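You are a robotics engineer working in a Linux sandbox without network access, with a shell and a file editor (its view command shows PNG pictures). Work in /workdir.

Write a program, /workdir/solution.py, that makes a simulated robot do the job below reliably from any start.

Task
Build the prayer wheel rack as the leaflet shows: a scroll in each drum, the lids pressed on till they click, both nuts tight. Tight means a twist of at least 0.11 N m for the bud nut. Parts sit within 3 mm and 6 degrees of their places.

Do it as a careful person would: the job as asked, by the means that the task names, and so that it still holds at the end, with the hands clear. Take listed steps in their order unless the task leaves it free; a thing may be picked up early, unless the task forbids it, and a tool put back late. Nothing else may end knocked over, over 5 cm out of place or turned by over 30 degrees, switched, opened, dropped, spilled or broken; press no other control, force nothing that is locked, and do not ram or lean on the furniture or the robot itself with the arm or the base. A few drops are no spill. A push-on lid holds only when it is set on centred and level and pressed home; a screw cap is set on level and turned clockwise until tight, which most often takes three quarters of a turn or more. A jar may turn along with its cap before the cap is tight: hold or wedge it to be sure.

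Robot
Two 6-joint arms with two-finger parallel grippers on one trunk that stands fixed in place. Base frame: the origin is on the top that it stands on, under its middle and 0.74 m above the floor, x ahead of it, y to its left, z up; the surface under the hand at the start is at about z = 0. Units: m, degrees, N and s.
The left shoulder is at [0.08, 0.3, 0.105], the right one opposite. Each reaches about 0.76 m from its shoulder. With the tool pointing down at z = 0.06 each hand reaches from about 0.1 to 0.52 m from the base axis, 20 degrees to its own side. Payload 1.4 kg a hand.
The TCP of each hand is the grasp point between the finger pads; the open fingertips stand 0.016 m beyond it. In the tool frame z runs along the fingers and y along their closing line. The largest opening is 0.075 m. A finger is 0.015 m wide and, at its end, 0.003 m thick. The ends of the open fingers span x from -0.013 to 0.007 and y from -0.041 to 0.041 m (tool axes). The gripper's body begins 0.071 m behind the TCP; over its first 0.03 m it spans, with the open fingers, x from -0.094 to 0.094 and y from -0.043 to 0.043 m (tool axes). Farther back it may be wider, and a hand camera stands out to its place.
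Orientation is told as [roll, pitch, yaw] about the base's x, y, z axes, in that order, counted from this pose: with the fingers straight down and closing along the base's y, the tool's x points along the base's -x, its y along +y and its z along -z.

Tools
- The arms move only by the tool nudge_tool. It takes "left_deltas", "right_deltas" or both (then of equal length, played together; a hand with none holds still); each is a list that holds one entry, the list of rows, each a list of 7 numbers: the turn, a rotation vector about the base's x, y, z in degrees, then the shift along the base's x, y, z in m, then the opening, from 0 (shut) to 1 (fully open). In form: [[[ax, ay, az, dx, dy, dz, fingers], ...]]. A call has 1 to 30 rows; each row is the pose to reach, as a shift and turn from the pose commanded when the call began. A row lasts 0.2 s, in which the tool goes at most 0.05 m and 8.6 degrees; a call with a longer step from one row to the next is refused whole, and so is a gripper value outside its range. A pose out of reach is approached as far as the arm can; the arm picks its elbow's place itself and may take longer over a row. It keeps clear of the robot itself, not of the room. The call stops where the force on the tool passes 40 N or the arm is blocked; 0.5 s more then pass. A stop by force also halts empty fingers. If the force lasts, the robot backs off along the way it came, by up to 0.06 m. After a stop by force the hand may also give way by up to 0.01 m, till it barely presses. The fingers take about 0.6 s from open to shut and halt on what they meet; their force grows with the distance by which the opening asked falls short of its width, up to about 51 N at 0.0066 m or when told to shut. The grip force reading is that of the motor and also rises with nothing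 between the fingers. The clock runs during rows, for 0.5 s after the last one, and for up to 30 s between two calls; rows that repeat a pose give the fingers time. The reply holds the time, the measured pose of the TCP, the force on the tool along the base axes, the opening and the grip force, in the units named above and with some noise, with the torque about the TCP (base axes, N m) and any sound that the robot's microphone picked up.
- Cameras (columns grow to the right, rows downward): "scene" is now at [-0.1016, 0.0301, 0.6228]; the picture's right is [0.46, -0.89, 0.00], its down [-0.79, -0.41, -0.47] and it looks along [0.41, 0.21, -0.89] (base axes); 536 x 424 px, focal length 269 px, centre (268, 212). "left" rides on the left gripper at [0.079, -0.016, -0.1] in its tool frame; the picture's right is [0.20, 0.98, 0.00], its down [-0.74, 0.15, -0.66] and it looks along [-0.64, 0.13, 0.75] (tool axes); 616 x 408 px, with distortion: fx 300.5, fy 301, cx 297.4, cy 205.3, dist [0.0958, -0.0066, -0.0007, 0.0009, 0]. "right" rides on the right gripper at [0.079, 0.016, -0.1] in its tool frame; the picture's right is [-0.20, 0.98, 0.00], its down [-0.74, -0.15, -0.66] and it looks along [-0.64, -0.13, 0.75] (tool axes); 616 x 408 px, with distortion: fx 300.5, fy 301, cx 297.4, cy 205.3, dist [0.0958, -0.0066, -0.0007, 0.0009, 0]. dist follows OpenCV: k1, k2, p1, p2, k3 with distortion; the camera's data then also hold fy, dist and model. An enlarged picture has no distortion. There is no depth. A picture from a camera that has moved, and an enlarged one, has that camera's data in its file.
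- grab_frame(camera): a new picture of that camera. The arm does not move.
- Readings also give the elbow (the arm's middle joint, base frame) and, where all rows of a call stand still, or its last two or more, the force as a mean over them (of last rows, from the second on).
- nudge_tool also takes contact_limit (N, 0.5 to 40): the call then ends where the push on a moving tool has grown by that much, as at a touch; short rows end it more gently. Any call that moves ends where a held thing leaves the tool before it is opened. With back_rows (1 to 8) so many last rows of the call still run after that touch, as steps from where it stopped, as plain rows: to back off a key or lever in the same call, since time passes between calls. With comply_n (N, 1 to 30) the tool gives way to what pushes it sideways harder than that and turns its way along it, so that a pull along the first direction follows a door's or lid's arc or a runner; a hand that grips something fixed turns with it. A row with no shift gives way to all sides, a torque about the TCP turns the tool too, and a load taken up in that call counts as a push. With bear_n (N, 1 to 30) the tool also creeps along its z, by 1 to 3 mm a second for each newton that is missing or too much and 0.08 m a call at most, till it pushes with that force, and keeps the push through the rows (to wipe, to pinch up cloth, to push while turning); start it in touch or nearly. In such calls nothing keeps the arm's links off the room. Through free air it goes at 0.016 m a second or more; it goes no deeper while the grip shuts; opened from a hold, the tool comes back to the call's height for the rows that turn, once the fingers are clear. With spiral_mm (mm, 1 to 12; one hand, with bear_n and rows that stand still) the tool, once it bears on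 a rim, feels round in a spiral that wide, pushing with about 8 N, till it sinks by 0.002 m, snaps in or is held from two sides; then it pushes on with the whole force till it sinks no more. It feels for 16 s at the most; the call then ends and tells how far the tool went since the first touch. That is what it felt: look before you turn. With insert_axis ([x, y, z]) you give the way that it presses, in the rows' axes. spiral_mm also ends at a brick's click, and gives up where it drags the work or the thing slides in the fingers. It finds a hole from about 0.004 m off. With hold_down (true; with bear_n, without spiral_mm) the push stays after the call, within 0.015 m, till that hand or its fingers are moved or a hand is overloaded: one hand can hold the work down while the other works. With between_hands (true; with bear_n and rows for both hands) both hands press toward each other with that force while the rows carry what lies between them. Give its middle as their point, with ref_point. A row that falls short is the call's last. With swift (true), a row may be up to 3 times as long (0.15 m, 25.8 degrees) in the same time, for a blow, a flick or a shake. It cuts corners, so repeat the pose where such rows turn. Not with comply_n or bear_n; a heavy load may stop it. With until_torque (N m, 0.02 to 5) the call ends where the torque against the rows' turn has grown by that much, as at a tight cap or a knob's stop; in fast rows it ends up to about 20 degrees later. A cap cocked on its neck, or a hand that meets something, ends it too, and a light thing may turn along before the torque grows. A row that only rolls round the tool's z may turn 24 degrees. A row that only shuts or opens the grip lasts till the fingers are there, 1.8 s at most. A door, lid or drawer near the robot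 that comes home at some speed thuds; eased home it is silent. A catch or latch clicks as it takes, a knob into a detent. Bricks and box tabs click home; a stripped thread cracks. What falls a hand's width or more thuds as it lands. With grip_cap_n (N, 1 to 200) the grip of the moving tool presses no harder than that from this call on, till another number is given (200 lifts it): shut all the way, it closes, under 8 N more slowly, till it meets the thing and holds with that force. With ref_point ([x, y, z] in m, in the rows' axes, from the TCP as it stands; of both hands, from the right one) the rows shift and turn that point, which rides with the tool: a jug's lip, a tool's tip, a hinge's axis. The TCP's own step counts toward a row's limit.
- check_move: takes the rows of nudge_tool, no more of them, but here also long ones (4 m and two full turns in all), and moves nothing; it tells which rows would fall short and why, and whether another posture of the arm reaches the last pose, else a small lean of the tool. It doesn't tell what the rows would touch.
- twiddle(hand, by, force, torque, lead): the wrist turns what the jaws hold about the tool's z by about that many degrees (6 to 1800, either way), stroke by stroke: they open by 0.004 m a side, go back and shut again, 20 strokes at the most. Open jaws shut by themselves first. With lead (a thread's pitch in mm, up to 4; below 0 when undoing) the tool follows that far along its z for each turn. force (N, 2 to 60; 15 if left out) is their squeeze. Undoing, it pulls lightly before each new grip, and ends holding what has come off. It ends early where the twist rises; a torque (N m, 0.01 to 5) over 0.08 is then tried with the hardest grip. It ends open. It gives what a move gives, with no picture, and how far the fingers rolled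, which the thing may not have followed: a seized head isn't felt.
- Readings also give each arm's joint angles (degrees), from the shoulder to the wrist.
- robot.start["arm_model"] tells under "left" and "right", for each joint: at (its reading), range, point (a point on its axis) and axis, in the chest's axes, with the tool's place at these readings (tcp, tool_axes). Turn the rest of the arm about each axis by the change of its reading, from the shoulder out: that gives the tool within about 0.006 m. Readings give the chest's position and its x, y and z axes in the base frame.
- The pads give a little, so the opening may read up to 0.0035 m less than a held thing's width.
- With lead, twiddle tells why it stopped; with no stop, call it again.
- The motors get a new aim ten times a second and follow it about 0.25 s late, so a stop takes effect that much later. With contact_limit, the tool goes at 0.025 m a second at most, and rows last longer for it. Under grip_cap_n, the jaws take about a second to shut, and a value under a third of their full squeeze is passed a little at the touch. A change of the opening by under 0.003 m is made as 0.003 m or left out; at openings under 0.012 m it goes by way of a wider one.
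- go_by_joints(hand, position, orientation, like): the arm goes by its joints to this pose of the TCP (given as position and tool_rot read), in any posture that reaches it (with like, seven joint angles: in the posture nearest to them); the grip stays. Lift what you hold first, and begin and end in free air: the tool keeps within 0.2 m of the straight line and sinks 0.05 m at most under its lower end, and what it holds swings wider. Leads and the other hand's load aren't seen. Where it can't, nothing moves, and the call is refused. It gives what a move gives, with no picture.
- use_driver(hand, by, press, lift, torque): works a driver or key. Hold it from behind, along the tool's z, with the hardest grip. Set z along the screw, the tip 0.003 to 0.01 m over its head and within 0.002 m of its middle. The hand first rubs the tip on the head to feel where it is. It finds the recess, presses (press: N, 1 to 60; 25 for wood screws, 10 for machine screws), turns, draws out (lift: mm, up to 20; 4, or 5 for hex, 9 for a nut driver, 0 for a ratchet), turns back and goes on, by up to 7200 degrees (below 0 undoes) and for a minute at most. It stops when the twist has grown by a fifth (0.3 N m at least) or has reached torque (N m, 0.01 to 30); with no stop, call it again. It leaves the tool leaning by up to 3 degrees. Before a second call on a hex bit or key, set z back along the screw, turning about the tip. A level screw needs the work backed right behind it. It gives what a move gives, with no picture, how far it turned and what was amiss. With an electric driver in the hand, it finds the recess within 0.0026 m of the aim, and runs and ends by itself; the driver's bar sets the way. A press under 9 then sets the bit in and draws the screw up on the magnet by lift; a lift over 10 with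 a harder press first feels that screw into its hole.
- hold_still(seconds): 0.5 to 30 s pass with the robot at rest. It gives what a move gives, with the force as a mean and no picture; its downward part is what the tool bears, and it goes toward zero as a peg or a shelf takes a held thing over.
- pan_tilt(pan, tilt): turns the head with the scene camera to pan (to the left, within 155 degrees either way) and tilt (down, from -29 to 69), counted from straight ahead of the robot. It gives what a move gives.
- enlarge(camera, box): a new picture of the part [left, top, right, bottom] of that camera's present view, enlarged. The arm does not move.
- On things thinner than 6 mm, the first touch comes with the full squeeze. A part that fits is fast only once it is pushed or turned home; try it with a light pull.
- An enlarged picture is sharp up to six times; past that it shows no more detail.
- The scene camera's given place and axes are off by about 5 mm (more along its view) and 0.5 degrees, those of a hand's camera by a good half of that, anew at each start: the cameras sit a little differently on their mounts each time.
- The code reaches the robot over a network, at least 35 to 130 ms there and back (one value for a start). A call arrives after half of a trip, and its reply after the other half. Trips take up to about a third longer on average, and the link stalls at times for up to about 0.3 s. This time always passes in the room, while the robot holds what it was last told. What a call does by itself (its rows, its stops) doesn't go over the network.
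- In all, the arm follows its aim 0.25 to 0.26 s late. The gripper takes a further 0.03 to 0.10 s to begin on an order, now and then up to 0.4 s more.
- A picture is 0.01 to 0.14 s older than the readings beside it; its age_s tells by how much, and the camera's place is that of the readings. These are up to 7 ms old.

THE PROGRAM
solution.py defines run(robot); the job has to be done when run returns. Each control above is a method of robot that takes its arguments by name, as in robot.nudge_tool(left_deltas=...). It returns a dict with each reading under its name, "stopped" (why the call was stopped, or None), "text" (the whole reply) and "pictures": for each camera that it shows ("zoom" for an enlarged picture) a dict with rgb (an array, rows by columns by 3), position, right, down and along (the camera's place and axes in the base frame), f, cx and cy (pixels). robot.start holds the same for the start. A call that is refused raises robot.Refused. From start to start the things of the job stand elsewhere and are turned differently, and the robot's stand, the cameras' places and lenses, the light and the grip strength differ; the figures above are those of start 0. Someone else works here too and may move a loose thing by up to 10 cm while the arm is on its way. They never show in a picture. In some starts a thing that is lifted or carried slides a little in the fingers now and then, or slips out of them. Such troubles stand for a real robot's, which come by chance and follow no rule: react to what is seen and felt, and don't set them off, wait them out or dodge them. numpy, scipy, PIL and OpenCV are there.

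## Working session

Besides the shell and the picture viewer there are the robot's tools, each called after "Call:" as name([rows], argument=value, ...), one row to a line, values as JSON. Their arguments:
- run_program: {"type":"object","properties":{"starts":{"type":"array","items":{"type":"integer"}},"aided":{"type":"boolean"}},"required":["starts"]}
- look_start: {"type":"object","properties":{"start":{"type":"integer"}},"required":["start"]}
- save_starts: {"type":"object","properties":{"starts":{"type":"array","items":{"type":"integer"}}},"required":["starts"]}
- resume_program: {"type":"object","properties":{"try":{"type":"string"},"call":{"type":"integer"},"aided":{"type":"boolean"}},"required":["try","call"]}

Start 0 reads:
clock: 0.0
left_position: [0.3978, 0.2933, 0.1285]
left_tool_rot: [-0.7, 0.6, 0.4]
left_ft_force: [-0.2, 1.0, -0.3]
left_torque: [0.0, 0.0, -0.01]
left_gripper_width: 0.075
left_gripper_force: 0.0
left_joint angles: [0.7, 25.4, 0.0, 72.7, 82.4, 89.3, 1.1]
left_elbow: [0.1928, 0.298, 0.3438]
right_position: [0.3972, -0.2932, 0.1215]
right_tool_rot: [0.9, 0.7, -0.2]
right_ft_force: [0.4, 0.4, 0.5]
right_torque: [-0.02, 0.03, 0.0]
right_gripper_width: 0.075
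right_gripper_force: 0.0
right_joint angles: [0.6, 25.2, 0.0, 74.5, 80.9, 89.1, 0.8]
right_elbow: [0.1929, -0.299, 0.3441]
chest position: [0.0002, 0.0001, 0.105]
chest axes: [[1.0, 0.0, 0.0], [0.0, 1.0, 0.0], [0.0, 0.0, 1.0]]
head pan, tilt: [27.3, 62.3]
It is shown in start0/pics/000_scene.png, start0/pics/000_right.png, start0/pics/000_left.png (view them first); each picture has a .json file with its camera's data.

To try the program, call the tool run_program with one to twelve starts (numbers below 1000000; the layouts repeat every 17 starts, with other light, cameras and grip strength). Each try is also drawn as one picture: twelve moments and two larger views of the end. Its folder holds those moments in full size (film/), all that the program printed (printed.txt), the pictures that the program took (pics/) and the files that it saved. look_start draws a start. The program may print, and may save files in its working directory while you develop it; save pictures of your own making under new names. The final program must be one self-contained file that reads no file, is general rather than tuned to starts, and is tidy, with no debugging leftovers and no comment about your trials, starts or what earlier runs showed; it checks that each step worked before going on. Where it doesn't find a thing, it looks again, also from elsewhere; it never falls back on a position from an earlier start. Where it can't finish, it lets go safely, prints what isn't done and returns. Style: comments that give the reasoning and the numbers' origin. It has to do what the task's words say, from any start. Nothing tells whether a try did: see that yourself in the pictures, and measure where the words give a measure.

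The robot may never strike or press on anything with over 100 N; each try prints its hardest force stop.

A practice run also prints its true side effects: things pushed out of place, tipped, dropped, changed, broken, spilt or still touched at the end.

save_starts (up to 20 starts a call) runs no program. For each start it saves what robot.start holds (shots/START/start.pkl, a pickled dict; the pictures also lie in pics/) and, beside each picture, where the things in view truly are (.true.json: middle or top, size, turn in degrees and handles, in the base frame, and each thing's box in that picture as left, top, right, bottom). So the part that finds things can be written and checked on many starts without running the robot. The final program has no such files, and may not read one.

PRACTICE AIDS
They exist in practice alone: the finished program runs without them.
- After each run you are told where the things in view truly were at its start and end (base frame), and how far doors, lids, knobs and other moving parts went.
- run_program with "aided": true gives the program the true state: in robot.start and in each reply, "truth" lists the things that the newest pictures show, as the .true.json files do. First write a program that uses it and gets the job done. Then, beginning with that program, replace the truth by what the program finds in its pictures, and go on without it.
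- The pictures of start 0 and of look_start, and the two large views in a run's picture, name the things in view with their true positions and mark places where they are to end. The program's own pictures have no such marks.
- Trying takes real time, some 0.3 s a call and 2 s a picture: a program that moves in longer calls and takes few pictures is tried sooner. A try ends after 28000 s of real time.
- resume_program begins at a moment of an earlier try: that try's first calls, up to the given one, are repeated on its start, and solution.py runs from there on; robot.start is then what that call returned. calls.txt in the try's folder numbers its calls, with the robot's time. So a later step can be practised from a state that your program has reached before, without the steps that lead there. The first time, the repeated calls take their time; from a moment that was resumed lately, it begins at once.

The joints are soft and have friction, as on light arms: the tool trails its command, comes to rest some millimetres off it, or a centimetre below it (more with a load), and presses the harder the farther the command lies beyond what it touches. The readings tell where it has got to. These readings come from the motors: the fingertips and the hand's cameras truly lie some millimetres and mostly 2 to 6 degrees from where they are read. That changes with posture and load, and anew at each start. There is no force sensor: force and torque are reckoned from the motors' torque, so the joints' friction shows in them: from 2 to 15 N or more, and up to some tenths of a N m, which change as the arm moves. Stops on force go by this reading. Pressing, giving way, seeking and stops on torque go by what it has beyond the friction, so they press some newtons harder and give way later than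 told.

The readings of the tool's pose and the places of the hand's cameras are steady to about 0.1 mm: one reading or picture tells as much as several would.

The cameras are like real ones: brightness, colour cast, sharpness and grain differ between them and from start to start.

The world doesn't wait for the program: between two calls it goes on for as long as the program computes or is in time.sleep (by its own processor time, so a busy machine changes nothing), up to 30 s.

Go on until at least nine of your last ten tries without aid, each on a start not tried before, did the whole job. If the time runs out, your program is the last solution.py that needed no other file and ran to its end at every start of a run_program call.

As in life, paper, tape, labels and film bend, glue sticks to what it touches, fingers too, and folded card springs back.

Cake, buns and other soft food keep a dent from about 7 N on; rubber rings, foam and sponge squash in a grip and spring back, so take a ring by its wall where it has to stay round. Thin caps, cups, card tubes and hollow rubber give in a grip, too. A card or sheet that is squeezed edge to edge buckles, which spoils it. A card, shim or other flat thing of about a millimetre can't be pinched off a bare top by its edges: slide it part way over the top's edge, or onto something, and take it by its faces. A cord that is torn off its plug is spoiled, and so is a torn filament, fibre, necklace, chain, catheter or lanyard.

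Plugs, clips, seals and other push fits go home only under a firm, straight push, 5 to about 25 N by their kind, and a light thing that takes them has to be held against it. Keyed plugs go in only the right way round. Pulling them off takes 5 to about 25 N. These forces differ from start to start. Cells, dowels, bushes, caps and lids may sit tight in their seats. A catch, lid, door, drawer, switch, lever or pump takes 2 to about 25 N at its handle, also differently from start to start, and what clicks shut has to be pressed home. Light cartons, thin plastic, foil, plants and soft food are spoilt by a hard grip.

```bash
cd /workdir; ls -laR . | head -60; cat start0/pics/*.json; nproc; python3 -V; pip list 2>/dev/null | head -50
```

```text
.:
total 16
drwxr-xr-x  4 agent agent 4096 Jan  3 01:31 .
drwxr-xr-x 22 root  root  4096 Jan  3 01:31 ..
drwxr-xr-x  2 agent agent 4096 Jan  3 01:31 pics
drwxr-xr-x  3 agent agent 4096 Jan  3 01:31 start0

./pics:
total 8
drwxr-xr-x 2 agent agent 4096 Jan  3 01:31 .
drwxr-xr-x 4 agent agent 4096 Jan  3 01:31 ..

./start0:
total 12
drwxr-xr-x 3 agent agent 4096 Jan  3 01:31 .
drwxr-xr-x 4 agent agent 4096 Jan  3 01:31 ..
drwxr-xr-x 2 agent agent 4096 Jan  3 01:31 pics

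./start0/pics:
total 984
drwxr-xr-x 2 agent agent   4096 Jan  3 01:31 .
drwxr-xr-x 3 agent agent   4096 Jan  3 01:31 ..
-rw-r--r-- 1 agent agent    278 Jan  1  1970 000_left.json
-rw-r--r-- 1 agent agent 360659 Jan  1  1970 000_left.png
-rw-r--r-- 1 agent agent    276 Jan  1  1970 000_right.json
-rw-r--r-- 1 agent agent 266811 Jan  1  1970 000_right.png
-rw-r--r-- 1 agent agent    198 Jan  1  1970 000_scene.json
-rw-r--r-- 1 agent agent 350417 Jan  1  1970 000_scene.png
{"position": [0.3207, 0.2786, 0.2299], "right": [-0.2096, 0.9777, -0.0097], "down": [0.7441, 0.1659, 0.6471], "along": [0.6343, 0.1284, -0.7623], "f": 300.5, "cx": 297.4, "cy": 205.3, "fy": 301.0, "dist": [0.0958, -0.0066, -0.0007, 0.0009, 0], "model": "radial", "age_s": 0.084}{"position": [0.32, -0.2779, 0.223], "right": [0.2075, 0.9782, 0.0126], "down": [0.7456, -0.1665, 0.6453], "along": [0.6333, -0.1245, -0.7638], "f": 300.5, "cx": 297.4, "cy": 205.3, "fy": 301.0, "dist": [0.0958, -0.0066, -0.0007, 0.0009, 0], "model": "radial", "age_s": 0.098}{"position": [-0.1016, 0.0301, 0.6228], "right": [0.4584, -0.8888, 0.0], "down": [-0.7868, -0.4058, -0.465], "along": [0.4133, 0.2132, -0.8853], "f": 268.9, "cx": 268.0, "cy": 212.0, "age_s": 0.097}2
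Python 3.13.15
```

View /workdir/start0/pics/000_scene.png

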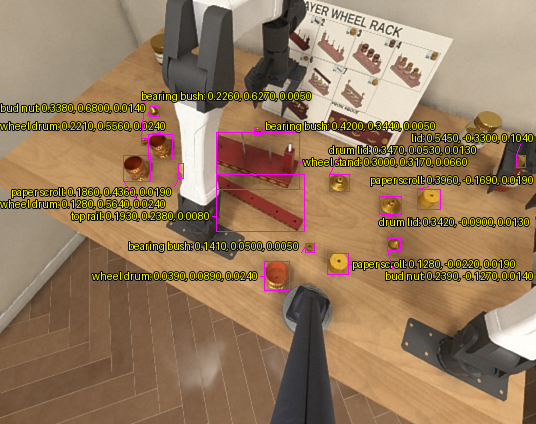

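View /workdir/start0/pics/000_right.png

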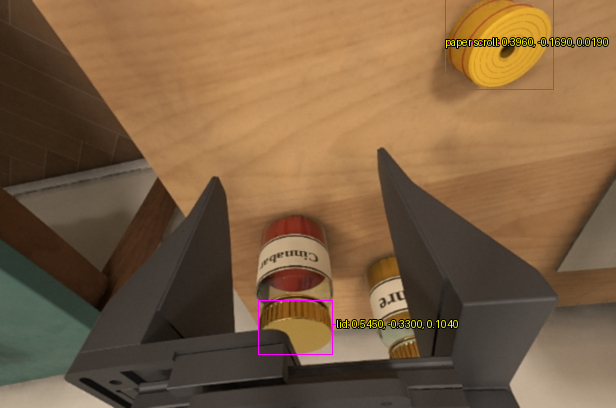

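View /workdir/start0/pics/000_left.png

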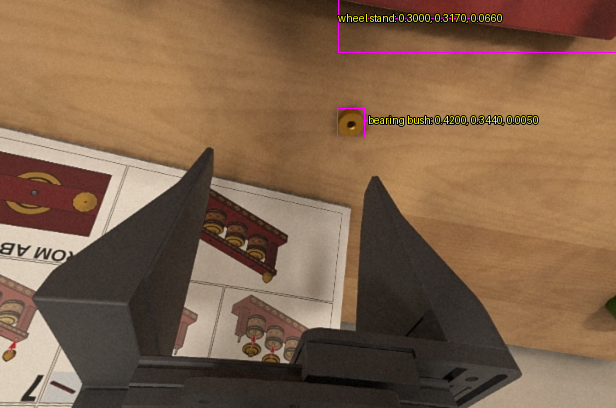

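Call:
save_starts(starts=[0,1,2,3,4,5,6,7,8,9,10,11,12,13,14,15,16])

```text
shots/0: start.pkl, pics/000_scene.true.json, pics/000_right.true.json, pics/000_left.true.json
shots/1: start.pkl, pics/000_scene.true.json, pics/000_right.true.json, pics/000_left.true.json
shots/2: start.pkl, pics/000_scene.true.json, pics/000_right.true.json, pics/000_left.true.json
shots/3: start.pkl, pics/000_scene.true.json, pics/000_right.true.json, pics/000_left.true.json
shots/4: start.pkl, pics/000_scene.true.json, pics/000_right.true.json, pics/000_left.true.json
shots/5: start.pkl, pics/000_scene.true.json, pics/000_right.true.json, pics/000_left.true.json
shots/6: start.pkl, pics/000_scene.true.json, pics/000_right.true.json, pics/000_left.true.json
shots/7: start.pkl, pics/000_scene.true.json, pics/000_right.true.json, pics/000_left.true.json
shots/8: start.pkl, pics/000_scene.true.json, pics/000_right.true.json, pics/000_left.true.json
shots/9: start.pkl, pics/000_scene.true.json, pics/000_right.true.json, pics/000_left.true.json
shots/10: start.pkl, pics/000_scene.true.json, pics/000_right.true.json, pics/000_left.true.json
shots/11: start.pkl, pics/000_scene.true.json, pics/000_right.true.json, pics/000_left.true.json
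shots/12: start.pkl, pics/000_scene.true.json, pics/000_right.true.json, pics/000_left.true.json
shots/13: start.pkl, pics/000_scene.true.json, pics/000_right.true.json, pics/000_left.true.json
shots/14: start.pkl, pics/000_scene.true.json, pics/000_right.true.json, pics/000_left.true.json
shots/15: start.pkl, pics/000_scene.true.json, pics/000_right.true.json, pics/000_left.true.json
shots/16: start.pkl, pics/000_scene.true.json, pics/000_right.true.json, pics/000_left.true.json
```

Call:
look_start(start=1)

```text
clock: 0.0
left_position: [0.3981, 0.2933, 0.1178]
left_tool_rot: [-0.8, 0.6, 0.5]
left_ft_force: [-0.6, -0.1, 0.0]
left_torque: [0.0, 0.01, 0.04]
left_gripper_width: 0.0751
left_gripper_force: 0.0
left_joint angles: [0.6, 25.2, 0.0, 75.4, 80.0, 89.2, 1.1]
left_elbow: [0.1931, 0.2989, 0.3438]
right_position: [0.3988, -0.2939, 0.127]
right_tool_rot: [0.8, 1.2, -0.5]
right_ft_force: [-0.3, 0.1, 0.5]
right_torque: [-0.02, 0.02, 0.01]
right_gripper_width: 0.0751
right_gripper_force: 0.0
right_joint angles: [0.5, 26.3, 0.0, 71.9, 83.0, 89.2, 1.1]
right_elbow: [0.197, -0.2992, 0.3421]
chest position: [-0.0, -0.0001, 0.1049]
chest axes: [[1.0, 0.0, 0.0], [0.0, 1.0, 0.0], [0.0, 0.0, 1.0]]
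head pan, tilt: [10.5, 59.5]
pictures: runs/002_start1/pics/000_scene.png, runs/002_start1/pics/000_right.png, runs/002_start1/pics/000_left.png
```

```bash
cd /workdir; ls shots/0 shots/0/pics; cat shots/0/pics/000_scene.true.json; echo; python3 -c "
import pickle
d=pickle.load(open('shots/0/start.pkl','rb'))
for k,v in d.items():
    if k!='pictures': print(k, ':', v)
    else:
        for c,p in v.items(): print(c,{a:(b if a!='rgb' else b.shape) for a,b in p.items()})
"; python3 -c "import numpy, scipy, cv2, PIL; print(numpy.__version__, scipy.__version__, cv2.__version__, PIL.__version__)"; python3 -c "import matplotlib"; python3 -c "import numba";  python3 -c "import torch"; which gcc g++ cc; free -g
```

```text
shots/0:
pics
start.pkl

shots/0/pics:
000_left.json
000_left.png
000_left.true.json
000_right.json
000_right.png
000_right.true.json
000_scene.json
000_scene.png
000_scene.true.json
{"time_s": 0.0, "things": [{"name": "wheel stand", "centre": [0.3, 0.317, 0.066], "size": [0.29, 0.084, 0.132], "yaw": -86.0, "tilt": 0, "foot_top_z": [0.0, 0.132], "box": [216, 132, 299, 189]}, {"name": "bearing bush", "centre": [0.42, 0.344, 0.005], "size": [0.02, 0.02, 0.009], "yaw": -75.0, "tilt": 0, "foot_top_z": [0.0, 0.009], "box": [254, 127, 261, 134]}, {"name": "wheel drum", "centre": [0.221, 0.556, 0.024], "size": [0.052, 0.051, 0.048], "yaw": -74.0, "tilt": 0, "foot_top_z": [0.0, 0.048], "box": [148, 134, 172, 159]}, {"name": "paper scroll", "centre": [0.186, 0.436, 0.019], "size": [0.039, 0.039, 0.037], "yaw": 136.0, "tilt": 0, "foot_top_z": [0.0, 0.037], "box": [178, 163, 183, 178]}, {"name": "bearing bush", "centre": [0.226, 0.627, 0.005], "size": [0.02, 0.02, 0.009], "yaw": 36.0, "tilt": 0, "foot_top_z": [0.0, 0.009], "box": [141, 138, 148, 145]}, {"name": "wheel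 drum", "centre": [0.128, 0.564, 0.024], "size": [0.052, 0.051, 0.048], "yaw": 137.0, "tilt": 0, "foot_top_z": [0.0, 0.048], "box": [123, 155, 150, 181]}, {"name": "paper scroll", "centre": [0.396, -0.169, 0.019], "size": [0.039, 0.039, 0.037], "yaw": -11.0, "tilt": 0, "foot_top_z": [0.0, 0.037], "box": [417, 189, 440, 209]}, {"name": "bearing bush", "centre": [0.141, 0.05, 0.005], "size": [0.02, 0.02, 0.009], "yaw": 70.0, "tilt": 0, "foot_top_z": [0.0, 0.009], "box": [305, 243, 314, 252]}, {"name": "wheel drum", "centre": [0.039, 0.089, 0.024], "size": [0.052, 0.051, 0.048], "yaw": 95.0, "tilt": 0, "foot_top_z": [0.0, 0.048], "box": [264, 261, 289, 290]}, {"name": "paper scroll", "centre": [0.128, -0.022, 0.019], "size": [0.039, 0.039, 0.037], "yaw": 138.0, "tilt": 0, "foot_top_z": [0.0, 0.037], "box": [327, 253, 348, 274]}, {"name": "top rail", "centre": [0.193, 0.238, 0.008], "size": [0.29, 0.03, 0.015], "yaw": -94.0, "tilt": 0, "foot_top_z": [0.0, 0.015], "box": [216, 174, 304, 231]}, {"name": "drum lid", "centre": [0.347, 0.053, 0.013], "size": [0.054, 0.051, 0.026], "yaw": 57.0, "tilt": 0, "foot_top_z": [0.0, 0.026], "box": [329, 174, 349, 191]}, {"name": "drum lid", "centre": [0.342, -0.09, 0.013], "size": [0.054, 0.051, 0.026], "yaw": 156.0, "tilt": 0, "foot_top_z": [0.0, 0.026], "box": [379, 196, 401, 214]}, {"name": "bud nut", "centre": [0.338, 0.68, 0.014], "size": [0.026, 0.026, 0.027], "yaw": -168.0, "tilt": 0, "foot_top_z": [0.0, 0.027], "box": [149, 106, 159, 116]}, {"name": "bud nut", "centre": [0.239, -0.127, 0.014], "size": [0.026, 0.026, 0.027], "yaw": 79.0, "tilt": 0, "foot_top_z": [0.0, 0.027], "box": [387, 238, 400, 250]}, {"name": "lid", "centre": [0.545, -0.33, 0.104], "size": [0.058, 0.057, 0.015], "yaw": -90.0, "tilt": 0, "foot_top_z": [0.097, 0.112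], "box": [516, 155, 525, 167]}]}
stopped : None
text : clock: 0.0
left_position: [0.3978, 0.2933, 0.1285]
left_tool_rot: [-0.7, 0.6, 0.4]
left_ft_force: [-0.2, 1.0, -0.3]
left_torque: [0.0, 0.0, -0.01]
left_gripper_width: 0.075
left_gripper_force: 0.0
left_joint angles: [0.7, 25.4, 0.0, 72.7, 82.4, 89.3, 1.1]
left_elbow: [0.1928, 0.298, 0.3438]
right_position: [0.3972, -0.2932, 0.1215]
right_tool_rot: [0.9, 0.7, -0.2]
right_ft_force: [0.4, 0.4, 0.5]
right_torque: [-0.02, 0.03, 0.0]
right_gripper_width: 0.075
right_gripper_force: 0.0
right_joint angles: [0.6, 25.2, 0.0, 74.5, 80.9, 89.1, 0.8]
right_elbow: [0.1929, -0.299, 0.3441]
chest position: [0.0002, 0.0001, 0.105]
chest axes: [[1.0, 0.0, 0.0], [0.0, 1.0, 0.0], [0.0, 0.0, 1.0]]
head pan, tilt: [27.3, 62.3]
clock : 0.0
left_position : [0.3978, 0.2933, 0.1285]
left_tool_rot : [-0.7, 0.6, 0.4]
left_ft_force : [-0.2, 1.0, -0.3]
left_torque : [0.0, 0.0, -0.01]
left_gripper_width : 0.075
left_gripper_force : 0.0
left_joint angles : [0.7, 25.4, 0.0, 72.7, 82.4, 89.3, 1.1]
left_elbow : [0.1928, 0.298, 0.3438]
right_position : [0.3972, -0.2932, 0.1215]
right_tool_rot : [0.9, 0.7, -0.2]
right_ft_force : [0.4, 0.4, 0.5]
right_torque : [-0.02, 0.03, 0.0]
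right_gripper_width : 0.075
right_gripper_force : 0.0
right_joint angles : [0.6, 25.2, 0.0, 74.5, 80.9, 89.1, 0.8]
right_elbow : [0.1929, -0.299, 0.3441]
chest position : [0.0002, 0.0001, 0.105]
chest axes : [[1.0, 0.0, 0.0], [0.0, 1.0, 0.0], [0.0, 0.0, 1.0]]
head pan, tilt : [27.3, 62.3]
scene {'position': array([-0.1016,  0.0301,  0.6228]), 'right': array([ 0.4584, -0.8888,  0.    ]), 'down': array([-0.7868, -0.4058, -0.465 ]), 'along': array([ 0.4133,  0.2132, -0.8853]), 'f': 268.9, 'cx': 268.0, 'cy': 212.0, 'age_s': 0.097, 'rgb': (424, 536, 3)}
right {'position': array([ 0.32  , -0.2779,  0.223 ]), 'right': array([0.2075, 0.9782, 0.0126]), 'down': array([ 0.7456, -0.1665,  0.6453]), 'along': array([ 0.6333, -0.1245, -0.7638]), 'f': 300.5, 'cx': 297.4, 'cy': 205.3, 'fy': 301.0, 'dist': array([ 0.0958, -0.0066, -0.0007,  0.0009,  0.    ]), 'model': 'radial', 'age_s': 0.098, 'rgb': (408, 616, 3)}
left {'position': array([0.3207, 0.2786, 0.2299]), 'right': array([-0.2096,  0.9777, -0.0097]), 'down': array([0.7441, 0.1659, 0.6471]), 'along': array([ 0.6343,  0.1284, -0.7623]), 'f': 300.5, 'cx': 297.4, 'cy': 205.3, 'fy': 301.0, 'dist': array([ 0.0958, -0.0066, -0.0007,  0.0009,  0.    ]), 'model': 'radial', 'age_s': 0.084, 'rgb': (408, 616, 3)}
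arm_model : {'left': {'at': [0.67, 25.37, 0.0, 72.74, 82.43, 89.3, 1.09], 'range': [[-148.0, 173.0], [-88.0, 118.0], [0.0, 0.0], [2.0, 175.0], [-88.0, 88.0], [2.0, 178.0], [-118.0, 118.0]], 'point': [[0.06, 0.3, -0.0409], [0.08, 0.2997, 0.0], [0.08, 0.2997, 0.0], [0.1931, 0.2984, 0.2386], [0.4441, 0.2955, 0.2634], [0.4829, 0.2951, 0.1891], [0.4431, 0.2951, 0.1541]], 'axis': [[0.0, 0.0, -1.0], [0.0117, 0.9999, 0.0], [0.0, 0.0, 0.0], [0.0117, 0.9999, 0.0], [0.0117, 0.9999, 0.0], [0.9999, -0.0117, -0.0094], [0.0095, 0.012, 0.9999]], 'slides': [False, False, False, False, False, False, False], 'tcp': [0.3978, 0.2932, 0.0236], 'tool_axes': [[-0.9999, -0.0073, 0.0096], [-0.0074, 0.9999, -0.012], [-0.0095, -0.012, -0.9999]]}, 'right': {'at': [0.6, 25.25, 0.0, 74.54, 80.87, 89.1, 0.83], 'range': [[-148.0, 173.0], [-88.0, 118.0], [0.0, 0.0], [2.0, 175.0], [-88.0, 88.0], [2.0, 178.0], [-118.0, 118.0]], 'point': [[0.06, -0.3, -0.0409], [0.08, -0.2998, 0.0], [0.08, -0.2998, 0.0], [0.1926, -0.2986, 0.2388], [0.4442, -0.2959, 0.2563], [0.4829, -0.2956, 0.1819], [0.4429, -0.2954, 0.147]], 'axis': [[0.0, 0.0, 1.0], [-0.0105, 0.9999, 0.0], [0.0, 0.0, 0.0], [-0.0105, 0.9999, 0.0], [-0.0105, 0.9999, 0.0], [-0.9999, -0.0105, 0.0115], [-0.0116, 0.0155, -0.9998]], 'slides': [False, False, False, False, False, False, False], 'tcp': [0.3974, -0.2932, 0.0166], 'tool_axes': [[-0.9999, 0.0039, 0.0117], [0.0041, 0.9999, 0.0155], [-0.0116, 0.0155, -0.9998]]}}
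2.3.5 1.16.1 4.12.0 12.3.0
               total        used        free      shared  buff/cache   available
Mem:               3           0           3           0           0           3
Swap:              0           0           0Traceback (most recent call last):
  File "<string>", line 1, in <module>
    import matplotlib
ModuleNotFoundError: No module named 'matplotlib'
Traceback (most recent call last):
  File "<string>", line 1, in <module>
    import numba
ModuleNotFoundError: No module named 'numba'
Traceback (most recent call last):
  File "<string>", line 1, in <module>
    import torch
ModuleNotFoundError: No module named 'torch'
which: no gcc in (/usr/local/sbin:/usr/local/bin:/usr/sbin:/usr/bin:/sbin:/bin)
which: no g++ in (/usr/local/sbin:/usr/local/bin:/usr/sbin:/usr/bin:/sbin:/bin)
which: no cc in (/usr/local/sbin:/usr/local/bin:/usr/sbin:/usr/bin:/sbin:/bin)
```

View /workdir/runs/002_start1/pics/000_scene.png

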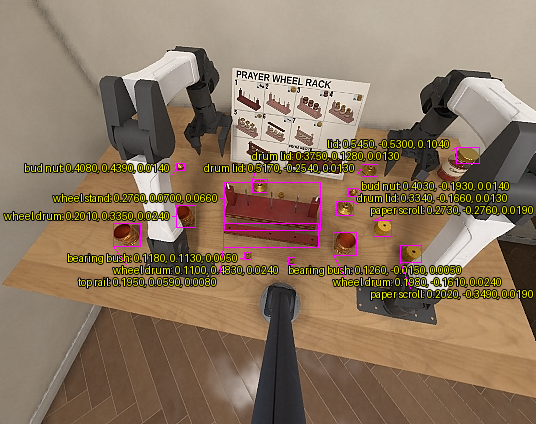

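```bash
cd /workdir; cat > solution.py <<'EOF'
import numpy as np
def run(robot):
    print([m for m in dir(robot) if not m.startswith('__')])
    print(robot.start.get('truth'))
    for box in ([225,60,375,185],[228,70,300,130],[295,75,370,135],[228,110,300,165],[285,115,365,180],[215,170,330,260],[320,150,430,270],[100,150,210,260]):
        r=robot.enlarge(camera='scene', box=box)
        print(r['text'])
        print({k:(v if k!='rgb' else v.shape) for k,v in r['pictures']['zoom'].items()})
    print(r.keys())
EOF
```

```text
(no output)
```

Call:
run_program(starts=[1], aided=true)

```text
start 1: the program ran to its end; ended at 1 s after 8 calls; force stops 0; side effects: none; picture: runs/003_start1/film.png
truly, at the start (base frame, m): wheel stand middle [0.276, 0.07, 0.066], turned -90.0 degrees; wheel drum middle [0.201, 0.335, 0.024], turned -49.0 degrees; paper scroll middle [0.401, 0.543, 0.019], turned 147.0 degrees; bearing bush middle [0.118, 0.113, 0.005], turned 10.0 degrees; wheel drum middle [0.11, 0.483, 0.024], turned 135.0 degrees; paper scroll middle [0.273, -0.276, 0.019], turned 119.0 degrees; bearing bush middle [0.126, -0.015, 0.005], turned -129.0 degrees; wheel drum middle [0.198, -0.161, 0.024], turned 4.0 degrees; paper scroll middle [0.202, -0.349, 0.019], turned 65.0 degrees; top rail middle [0.195, 0.059, 0.008], turned -89.0 degrees; drum lid middle [0.375, 0.128, 0.013], turned -180.0 degrees; drum lid middle [0.334, -0.166, 0.013], turned -34.0 degrees; drum lid middle [0.517, -0.254, 0.013], turned -170.0 degrees; bud nut middle [0.408, 0.439, 0.014], turned -23.0 degrees; bud nut middle [0.403, -0.193, 0.014], turned -98.0 degrees; lid middle [0.545, -0.53, 0.104], turned -90.0 degrees
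truly, at the end (base frame, m): wheel stand middle [0.276, 0.07, 0.066], turned -90.0 degrees; wheel drum middle [0.201, 0.335, 0.024], turned -49.0 degrees; paper scroll middle [0.401, 0.543, 0.019], turned 147.0 degrees; bearing bush middle [0.118, 0.113, 0.005], turned 10.0 degrees; wheel drum middle [0.11, 0.483, 0.024], turned 135.0 degrees; paper scroll middle [0.273, -0.276, 0.019], turned 119.0 degrees; bearing bush middle [0.126, -0.015, 0.005], turned -129.0 degrees; wheel drum middle [0.198, -0.161, 0.024], turned 4.0 degrees; paper scroll middle [0.202, -0.349, 0.019], turned 65.0 degrees; top rail middle [0.195, 0.059, 0.008], turned -89.0 degrees; drum lid middle [0.375, 0.128, 0.013], turned -180.0 degrees; drum lid middle [0.334, -0.166, 0.013], turned -34.0 degrees; drum lid middle [0.517, -0.254, 0.013], turned -170.0 degrees; bud nut middle [0.408, 0.439, 0.014], turned -23.0 degrees; bud nut middle [0.403, -0.193, 0.014], turned -98.0 degrees; lid middle [0.545, -0.53, 0.104], turned -90.0 degrees
osition': array([-0.0921,  0.0125,  0.6262]), 'right': array([ 0.1815, -0.9834,  0.    ]), 'down': array([-0.8471, -0.1563, -0.5079]), 'along': array([ 0.4995,  0.0922, -0.8614]), 'f': 740.6, 'cx': 159.5, 'cy': 515.6, 'age_s': 0.032, 'rgb': (424, 536, 3)}
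7.07 times; it has an f, cx and cy of its own
{'position': array([-0.0921,  0.0125,  0.6262]), 'right': array([ 0.1815, -0.9834,  0.    ]), 'down': array([-0.8471, -0.1563, -0.5079]), 'along': array([ 0.4995,  0.0922, -0.8614]), 'f': 1543.0, 'cx': 296.3, 'cy': 1003.5, 'age_s': 0.028, 'rgb': (424, 536, 3)}
7.07 times; it has an f, cx and cy of its own
{'position': array([-0.0921,  0.0125,  0.6262]), 'right': array([ 0.1815, -0.9834,  0.    ]), 'down': array([-0.8471, -0.1563, -0.5079]), 'along': array([ 0.4995,  0.0922, -0.8614]), 'f': 1543.0, 'cx': -187.8, 'cy': 968.1, 'age_s': 0.024, 'rgb': (424, 536, 3)}
7.45 times; it has an f, cx and cy of its own
{'position': array([-0.0921,  0.0125,  0.6262]), 'right': array([ 0.1815, -0.9834,  0.    ]), 'down': array([-0.8471, -0.1563, -0.5079]), 'along': array([ 0.4995,  0.0922, -0.8614]), 'f': 1625.4, 'cx': 297.8, 'cy': 766.6, 'age_s': 0.02, 'rgb': (424, 536, 3)}
6.52 times; it has an f, cx and cy of its own
{'position': array([-0.0921,  0.0125,  0.6262]), 'right': array([ 0.1815, -0.9834,  0.    ]), 'down': array([-0.8471, -0.1563, -0.5079]), 'along': array([ 0.4995,  0.0922, -0.8614]), 'f': 1424.3, 'cx': -103.8, 'cy': 632.7, 'age_s': 0.026, 'rgb': (424, 536, 3)}
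4.66 times; it has an f, cx and cy of its own
{'position': array([-0.0921,  0.0125,  0.6262]), 'right': array([ 0.1815, -0.9834,  0.    ]), 'down': array([-0.8471, -0.1563, -0.5079]), 'along': array([ 0.4995,  0.0922, -0.8614]), 'f': 1017.7, 'cx': 247.0, 'cy': 198.0, 'age_s': 0.022, 'rgb': (424, 536, 3)}
3.53 times; it has an f, cx and cy of its own
{'position': array([-0.0921,  0.0125,  0.6262]), 'right': array([ 0.1815, -0.9834,  0.    ]), 'down': array([-0.8471, -0.1563, -0.5079]), 'along': array([ 0.4995,  0.0922, -0.8614]), 'f': 771.5, 'cx': -110.1, 'cy': 219.1, 'age_s': 0.018, 'rgb': (424, 536, 3)}
3.86 times; it has an f, cx and cy of its own
{'position': array([-0.0921,  0.0125,  0.6262]), 'right': array([ 0.1815, -0.9834,  0.    ]), 'down': array([-0.8471, -0.1563, -0.5079]), 'along': array([ 0.4995,  0.0922, -0.8614]), 'f': 841.6, 'cx': 703.6, 'cy': 239.0, 'age_s': 0.014, 'rgb': (424, 536, 3)}
dict_keys(['stopped', 'text', '3.86 times; it has an f, cx and cy of its own', 'truth', 'pictures'])
```

```bash
cd /workdir; ls -R runs/003_start1 | head -50; head -c 1500 runs/003_start1/printed.txt; cat runs/003_start1/calls.txt
```

```text
runs/003_start1:
calls.txt
film
film.png
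pics
printed.txt
solution.py

runs/003_start1/film:
00_0s.png
01_0s.png
02_0s.png
03_0s.png
04_0s.png
05_0s.png
06_1s.png
07_1s.png
08_1s.png
09_1s.png
10_1s.png
11_1s.png

runs/003_start1/pics:
000_left.json
000_left.png
000_right.json
000_right.png
000_scene.json
000_scene.png
001_zoom.json
001_zoom.png
002_zoom.json
002_zoom.png
003_zoom.json
003_zoom.png
004_zoom.json
004_zoom.png
005_zoom.json
005_zoom.png
006_zoom.json
006_zoom.png
007_zoom.json
007_zoom.png
008_zoom.json
008_zoom.png
['Refused', '_answer', '_n', 'start']
[{'name': 'wheel stand', 'centre': [0.276, 0.07, 0.066], 'size': [0.29, 0.084, 0.132], 'yaw': -90.0, 'tilt': 0, 'foot_top_z': [0.0, 0.132]}, {'name': 'wheel drum', 'centre': [0.201, 0.335, 0.024], 'size': [0.052, 0.051, 0.048], 'yaw': -49.0, 'tilt': 0, 'foot_top_z': [0.0, 0.048]}, {'name': 'paper scroll', 'centre': [0.401, 0.543, 0.019], 'size': [0.039, 0.039, 0.037], 'yaw': 147.0, 'tilt': 0, 'foot_top_z': [0.0, 0.037]}, {'name': 'bearing bush', 'centre': [0.118, 0.113, 0.005], 'size': [0.02, 0.02, 0.009], 'yaw': 10.0, 'tilt': 0, 'foot_top_z': [0.0, 0.009]}, {'name': 'wheel drum', 'centre': [0.11, 0.483, 0.024], 'size': [0.052, 0.051, 0.048], 'yaw': 135.0, 'tilt': 0, 'foot_top_z': [0.0, 0.048]}, {'name': 'paper scroll', 'centre': [0.273, -0.276, 0.019], 'size': [0.039, 0.039, 0.037], 'yaw': 119.0, 'tilt': 0, 'foot_top_z': [0.0, 0.037]}, {'name': 'bearing bush', 'centre': [0.126, -0.015, 0.005], 'size': [0.02, 0.02, 0.009], 'yaw': -129.0, 'tilt': 0, 'foot_top_z': [0.0, 0.009]}, {'name': 'wheel drum', 'centre': [0.198, -0.161, 0.024], 'size': [0.052, 0.051, 0.048], 'yaw': 4.0, 'tilt': 0, 'foot_top_z': [0.0, 0.048]}, {'name': 'paper scroll', 'centre': [0.202, -0.349, 0.019], 'size': [0.039, 0.039, 0.037], 'yaw': 65.0, 'tilt': 0, 'foot_top_z': [0.0, 0.037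]}, {'name': 'top rail', 'centre': [0.195, 0.059, 0.008], 'size': [0.29, 0.03, 0.015], 'yaw': -89.0, 'tilt': 0, 'foot_top_z': [0.0, 0.015]}, {'name': 'drum lid', 'centre': [0.375, 0.128, 0.011 0.1 s enlarge
2 0.2 s enlarge
3 0.3 s enlarge
4 0.5 s enlarge
5 0.6 s enlarge
6 0.8 s enlarge
7 0.9 s enlarge
8 1.0 s enlarge
```

View /workdir/runs/003_start1/pics/001_zoom.png

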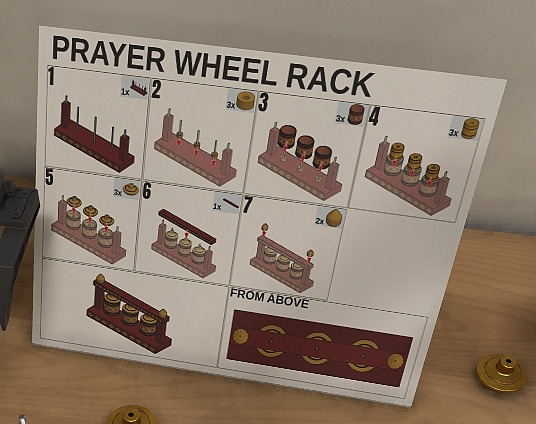

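```bash
cd /workdir; cat > mont.py <<'EOF'
import sys, cv2, numpy as np
def mont(files,out,cols=2,scale=1.0,label=True):
    ims=[]
    for f in files:
        im=cv2.imread(f) if isinstance(f,str) else f
        if scale!=1: im=cv2.resize(im,None,fx=scale,fy=scale,interpolation=cv2.INTER_CUBIC if scale>1 else cv2.INTER_AREA)
        if label and isinstance(f,str): cv2.putText(im,'/'.join(f.split('/')[-3:]),(3,12),0,0.4,(255,255,0),1)
        ims.append(im)
    h=max(i.shape[0] for i in ims); w=max(i.shape[1] for i in ims)
    rows=(len(ims)+cols-1)//cols
    M=np.zeros((rows*h,cols*w,3),np.uint8)
    for k,i in enumerate(ims):
        M[k//cols*h:k//cols*h+i.shape[0],k%cols*w:k%cols*w+i.shape[1]]=i
    cv2.imwrite(out,M)
if __name__=='__main__':
    mont(sys.argv[4:],sys.argv[1],int(sys.argv[2]),float(sys.argv[3]))
EOF
python3 mont.py /tmp/m.png 2 1.4 runs/003_start1/pics/00[2-5]_zoom.png; python3 mont.py /tmp/m2.png 2 1.4 runs/003_start1/pics/00[6-8]_zoom.png
```

```text
(no output)
```

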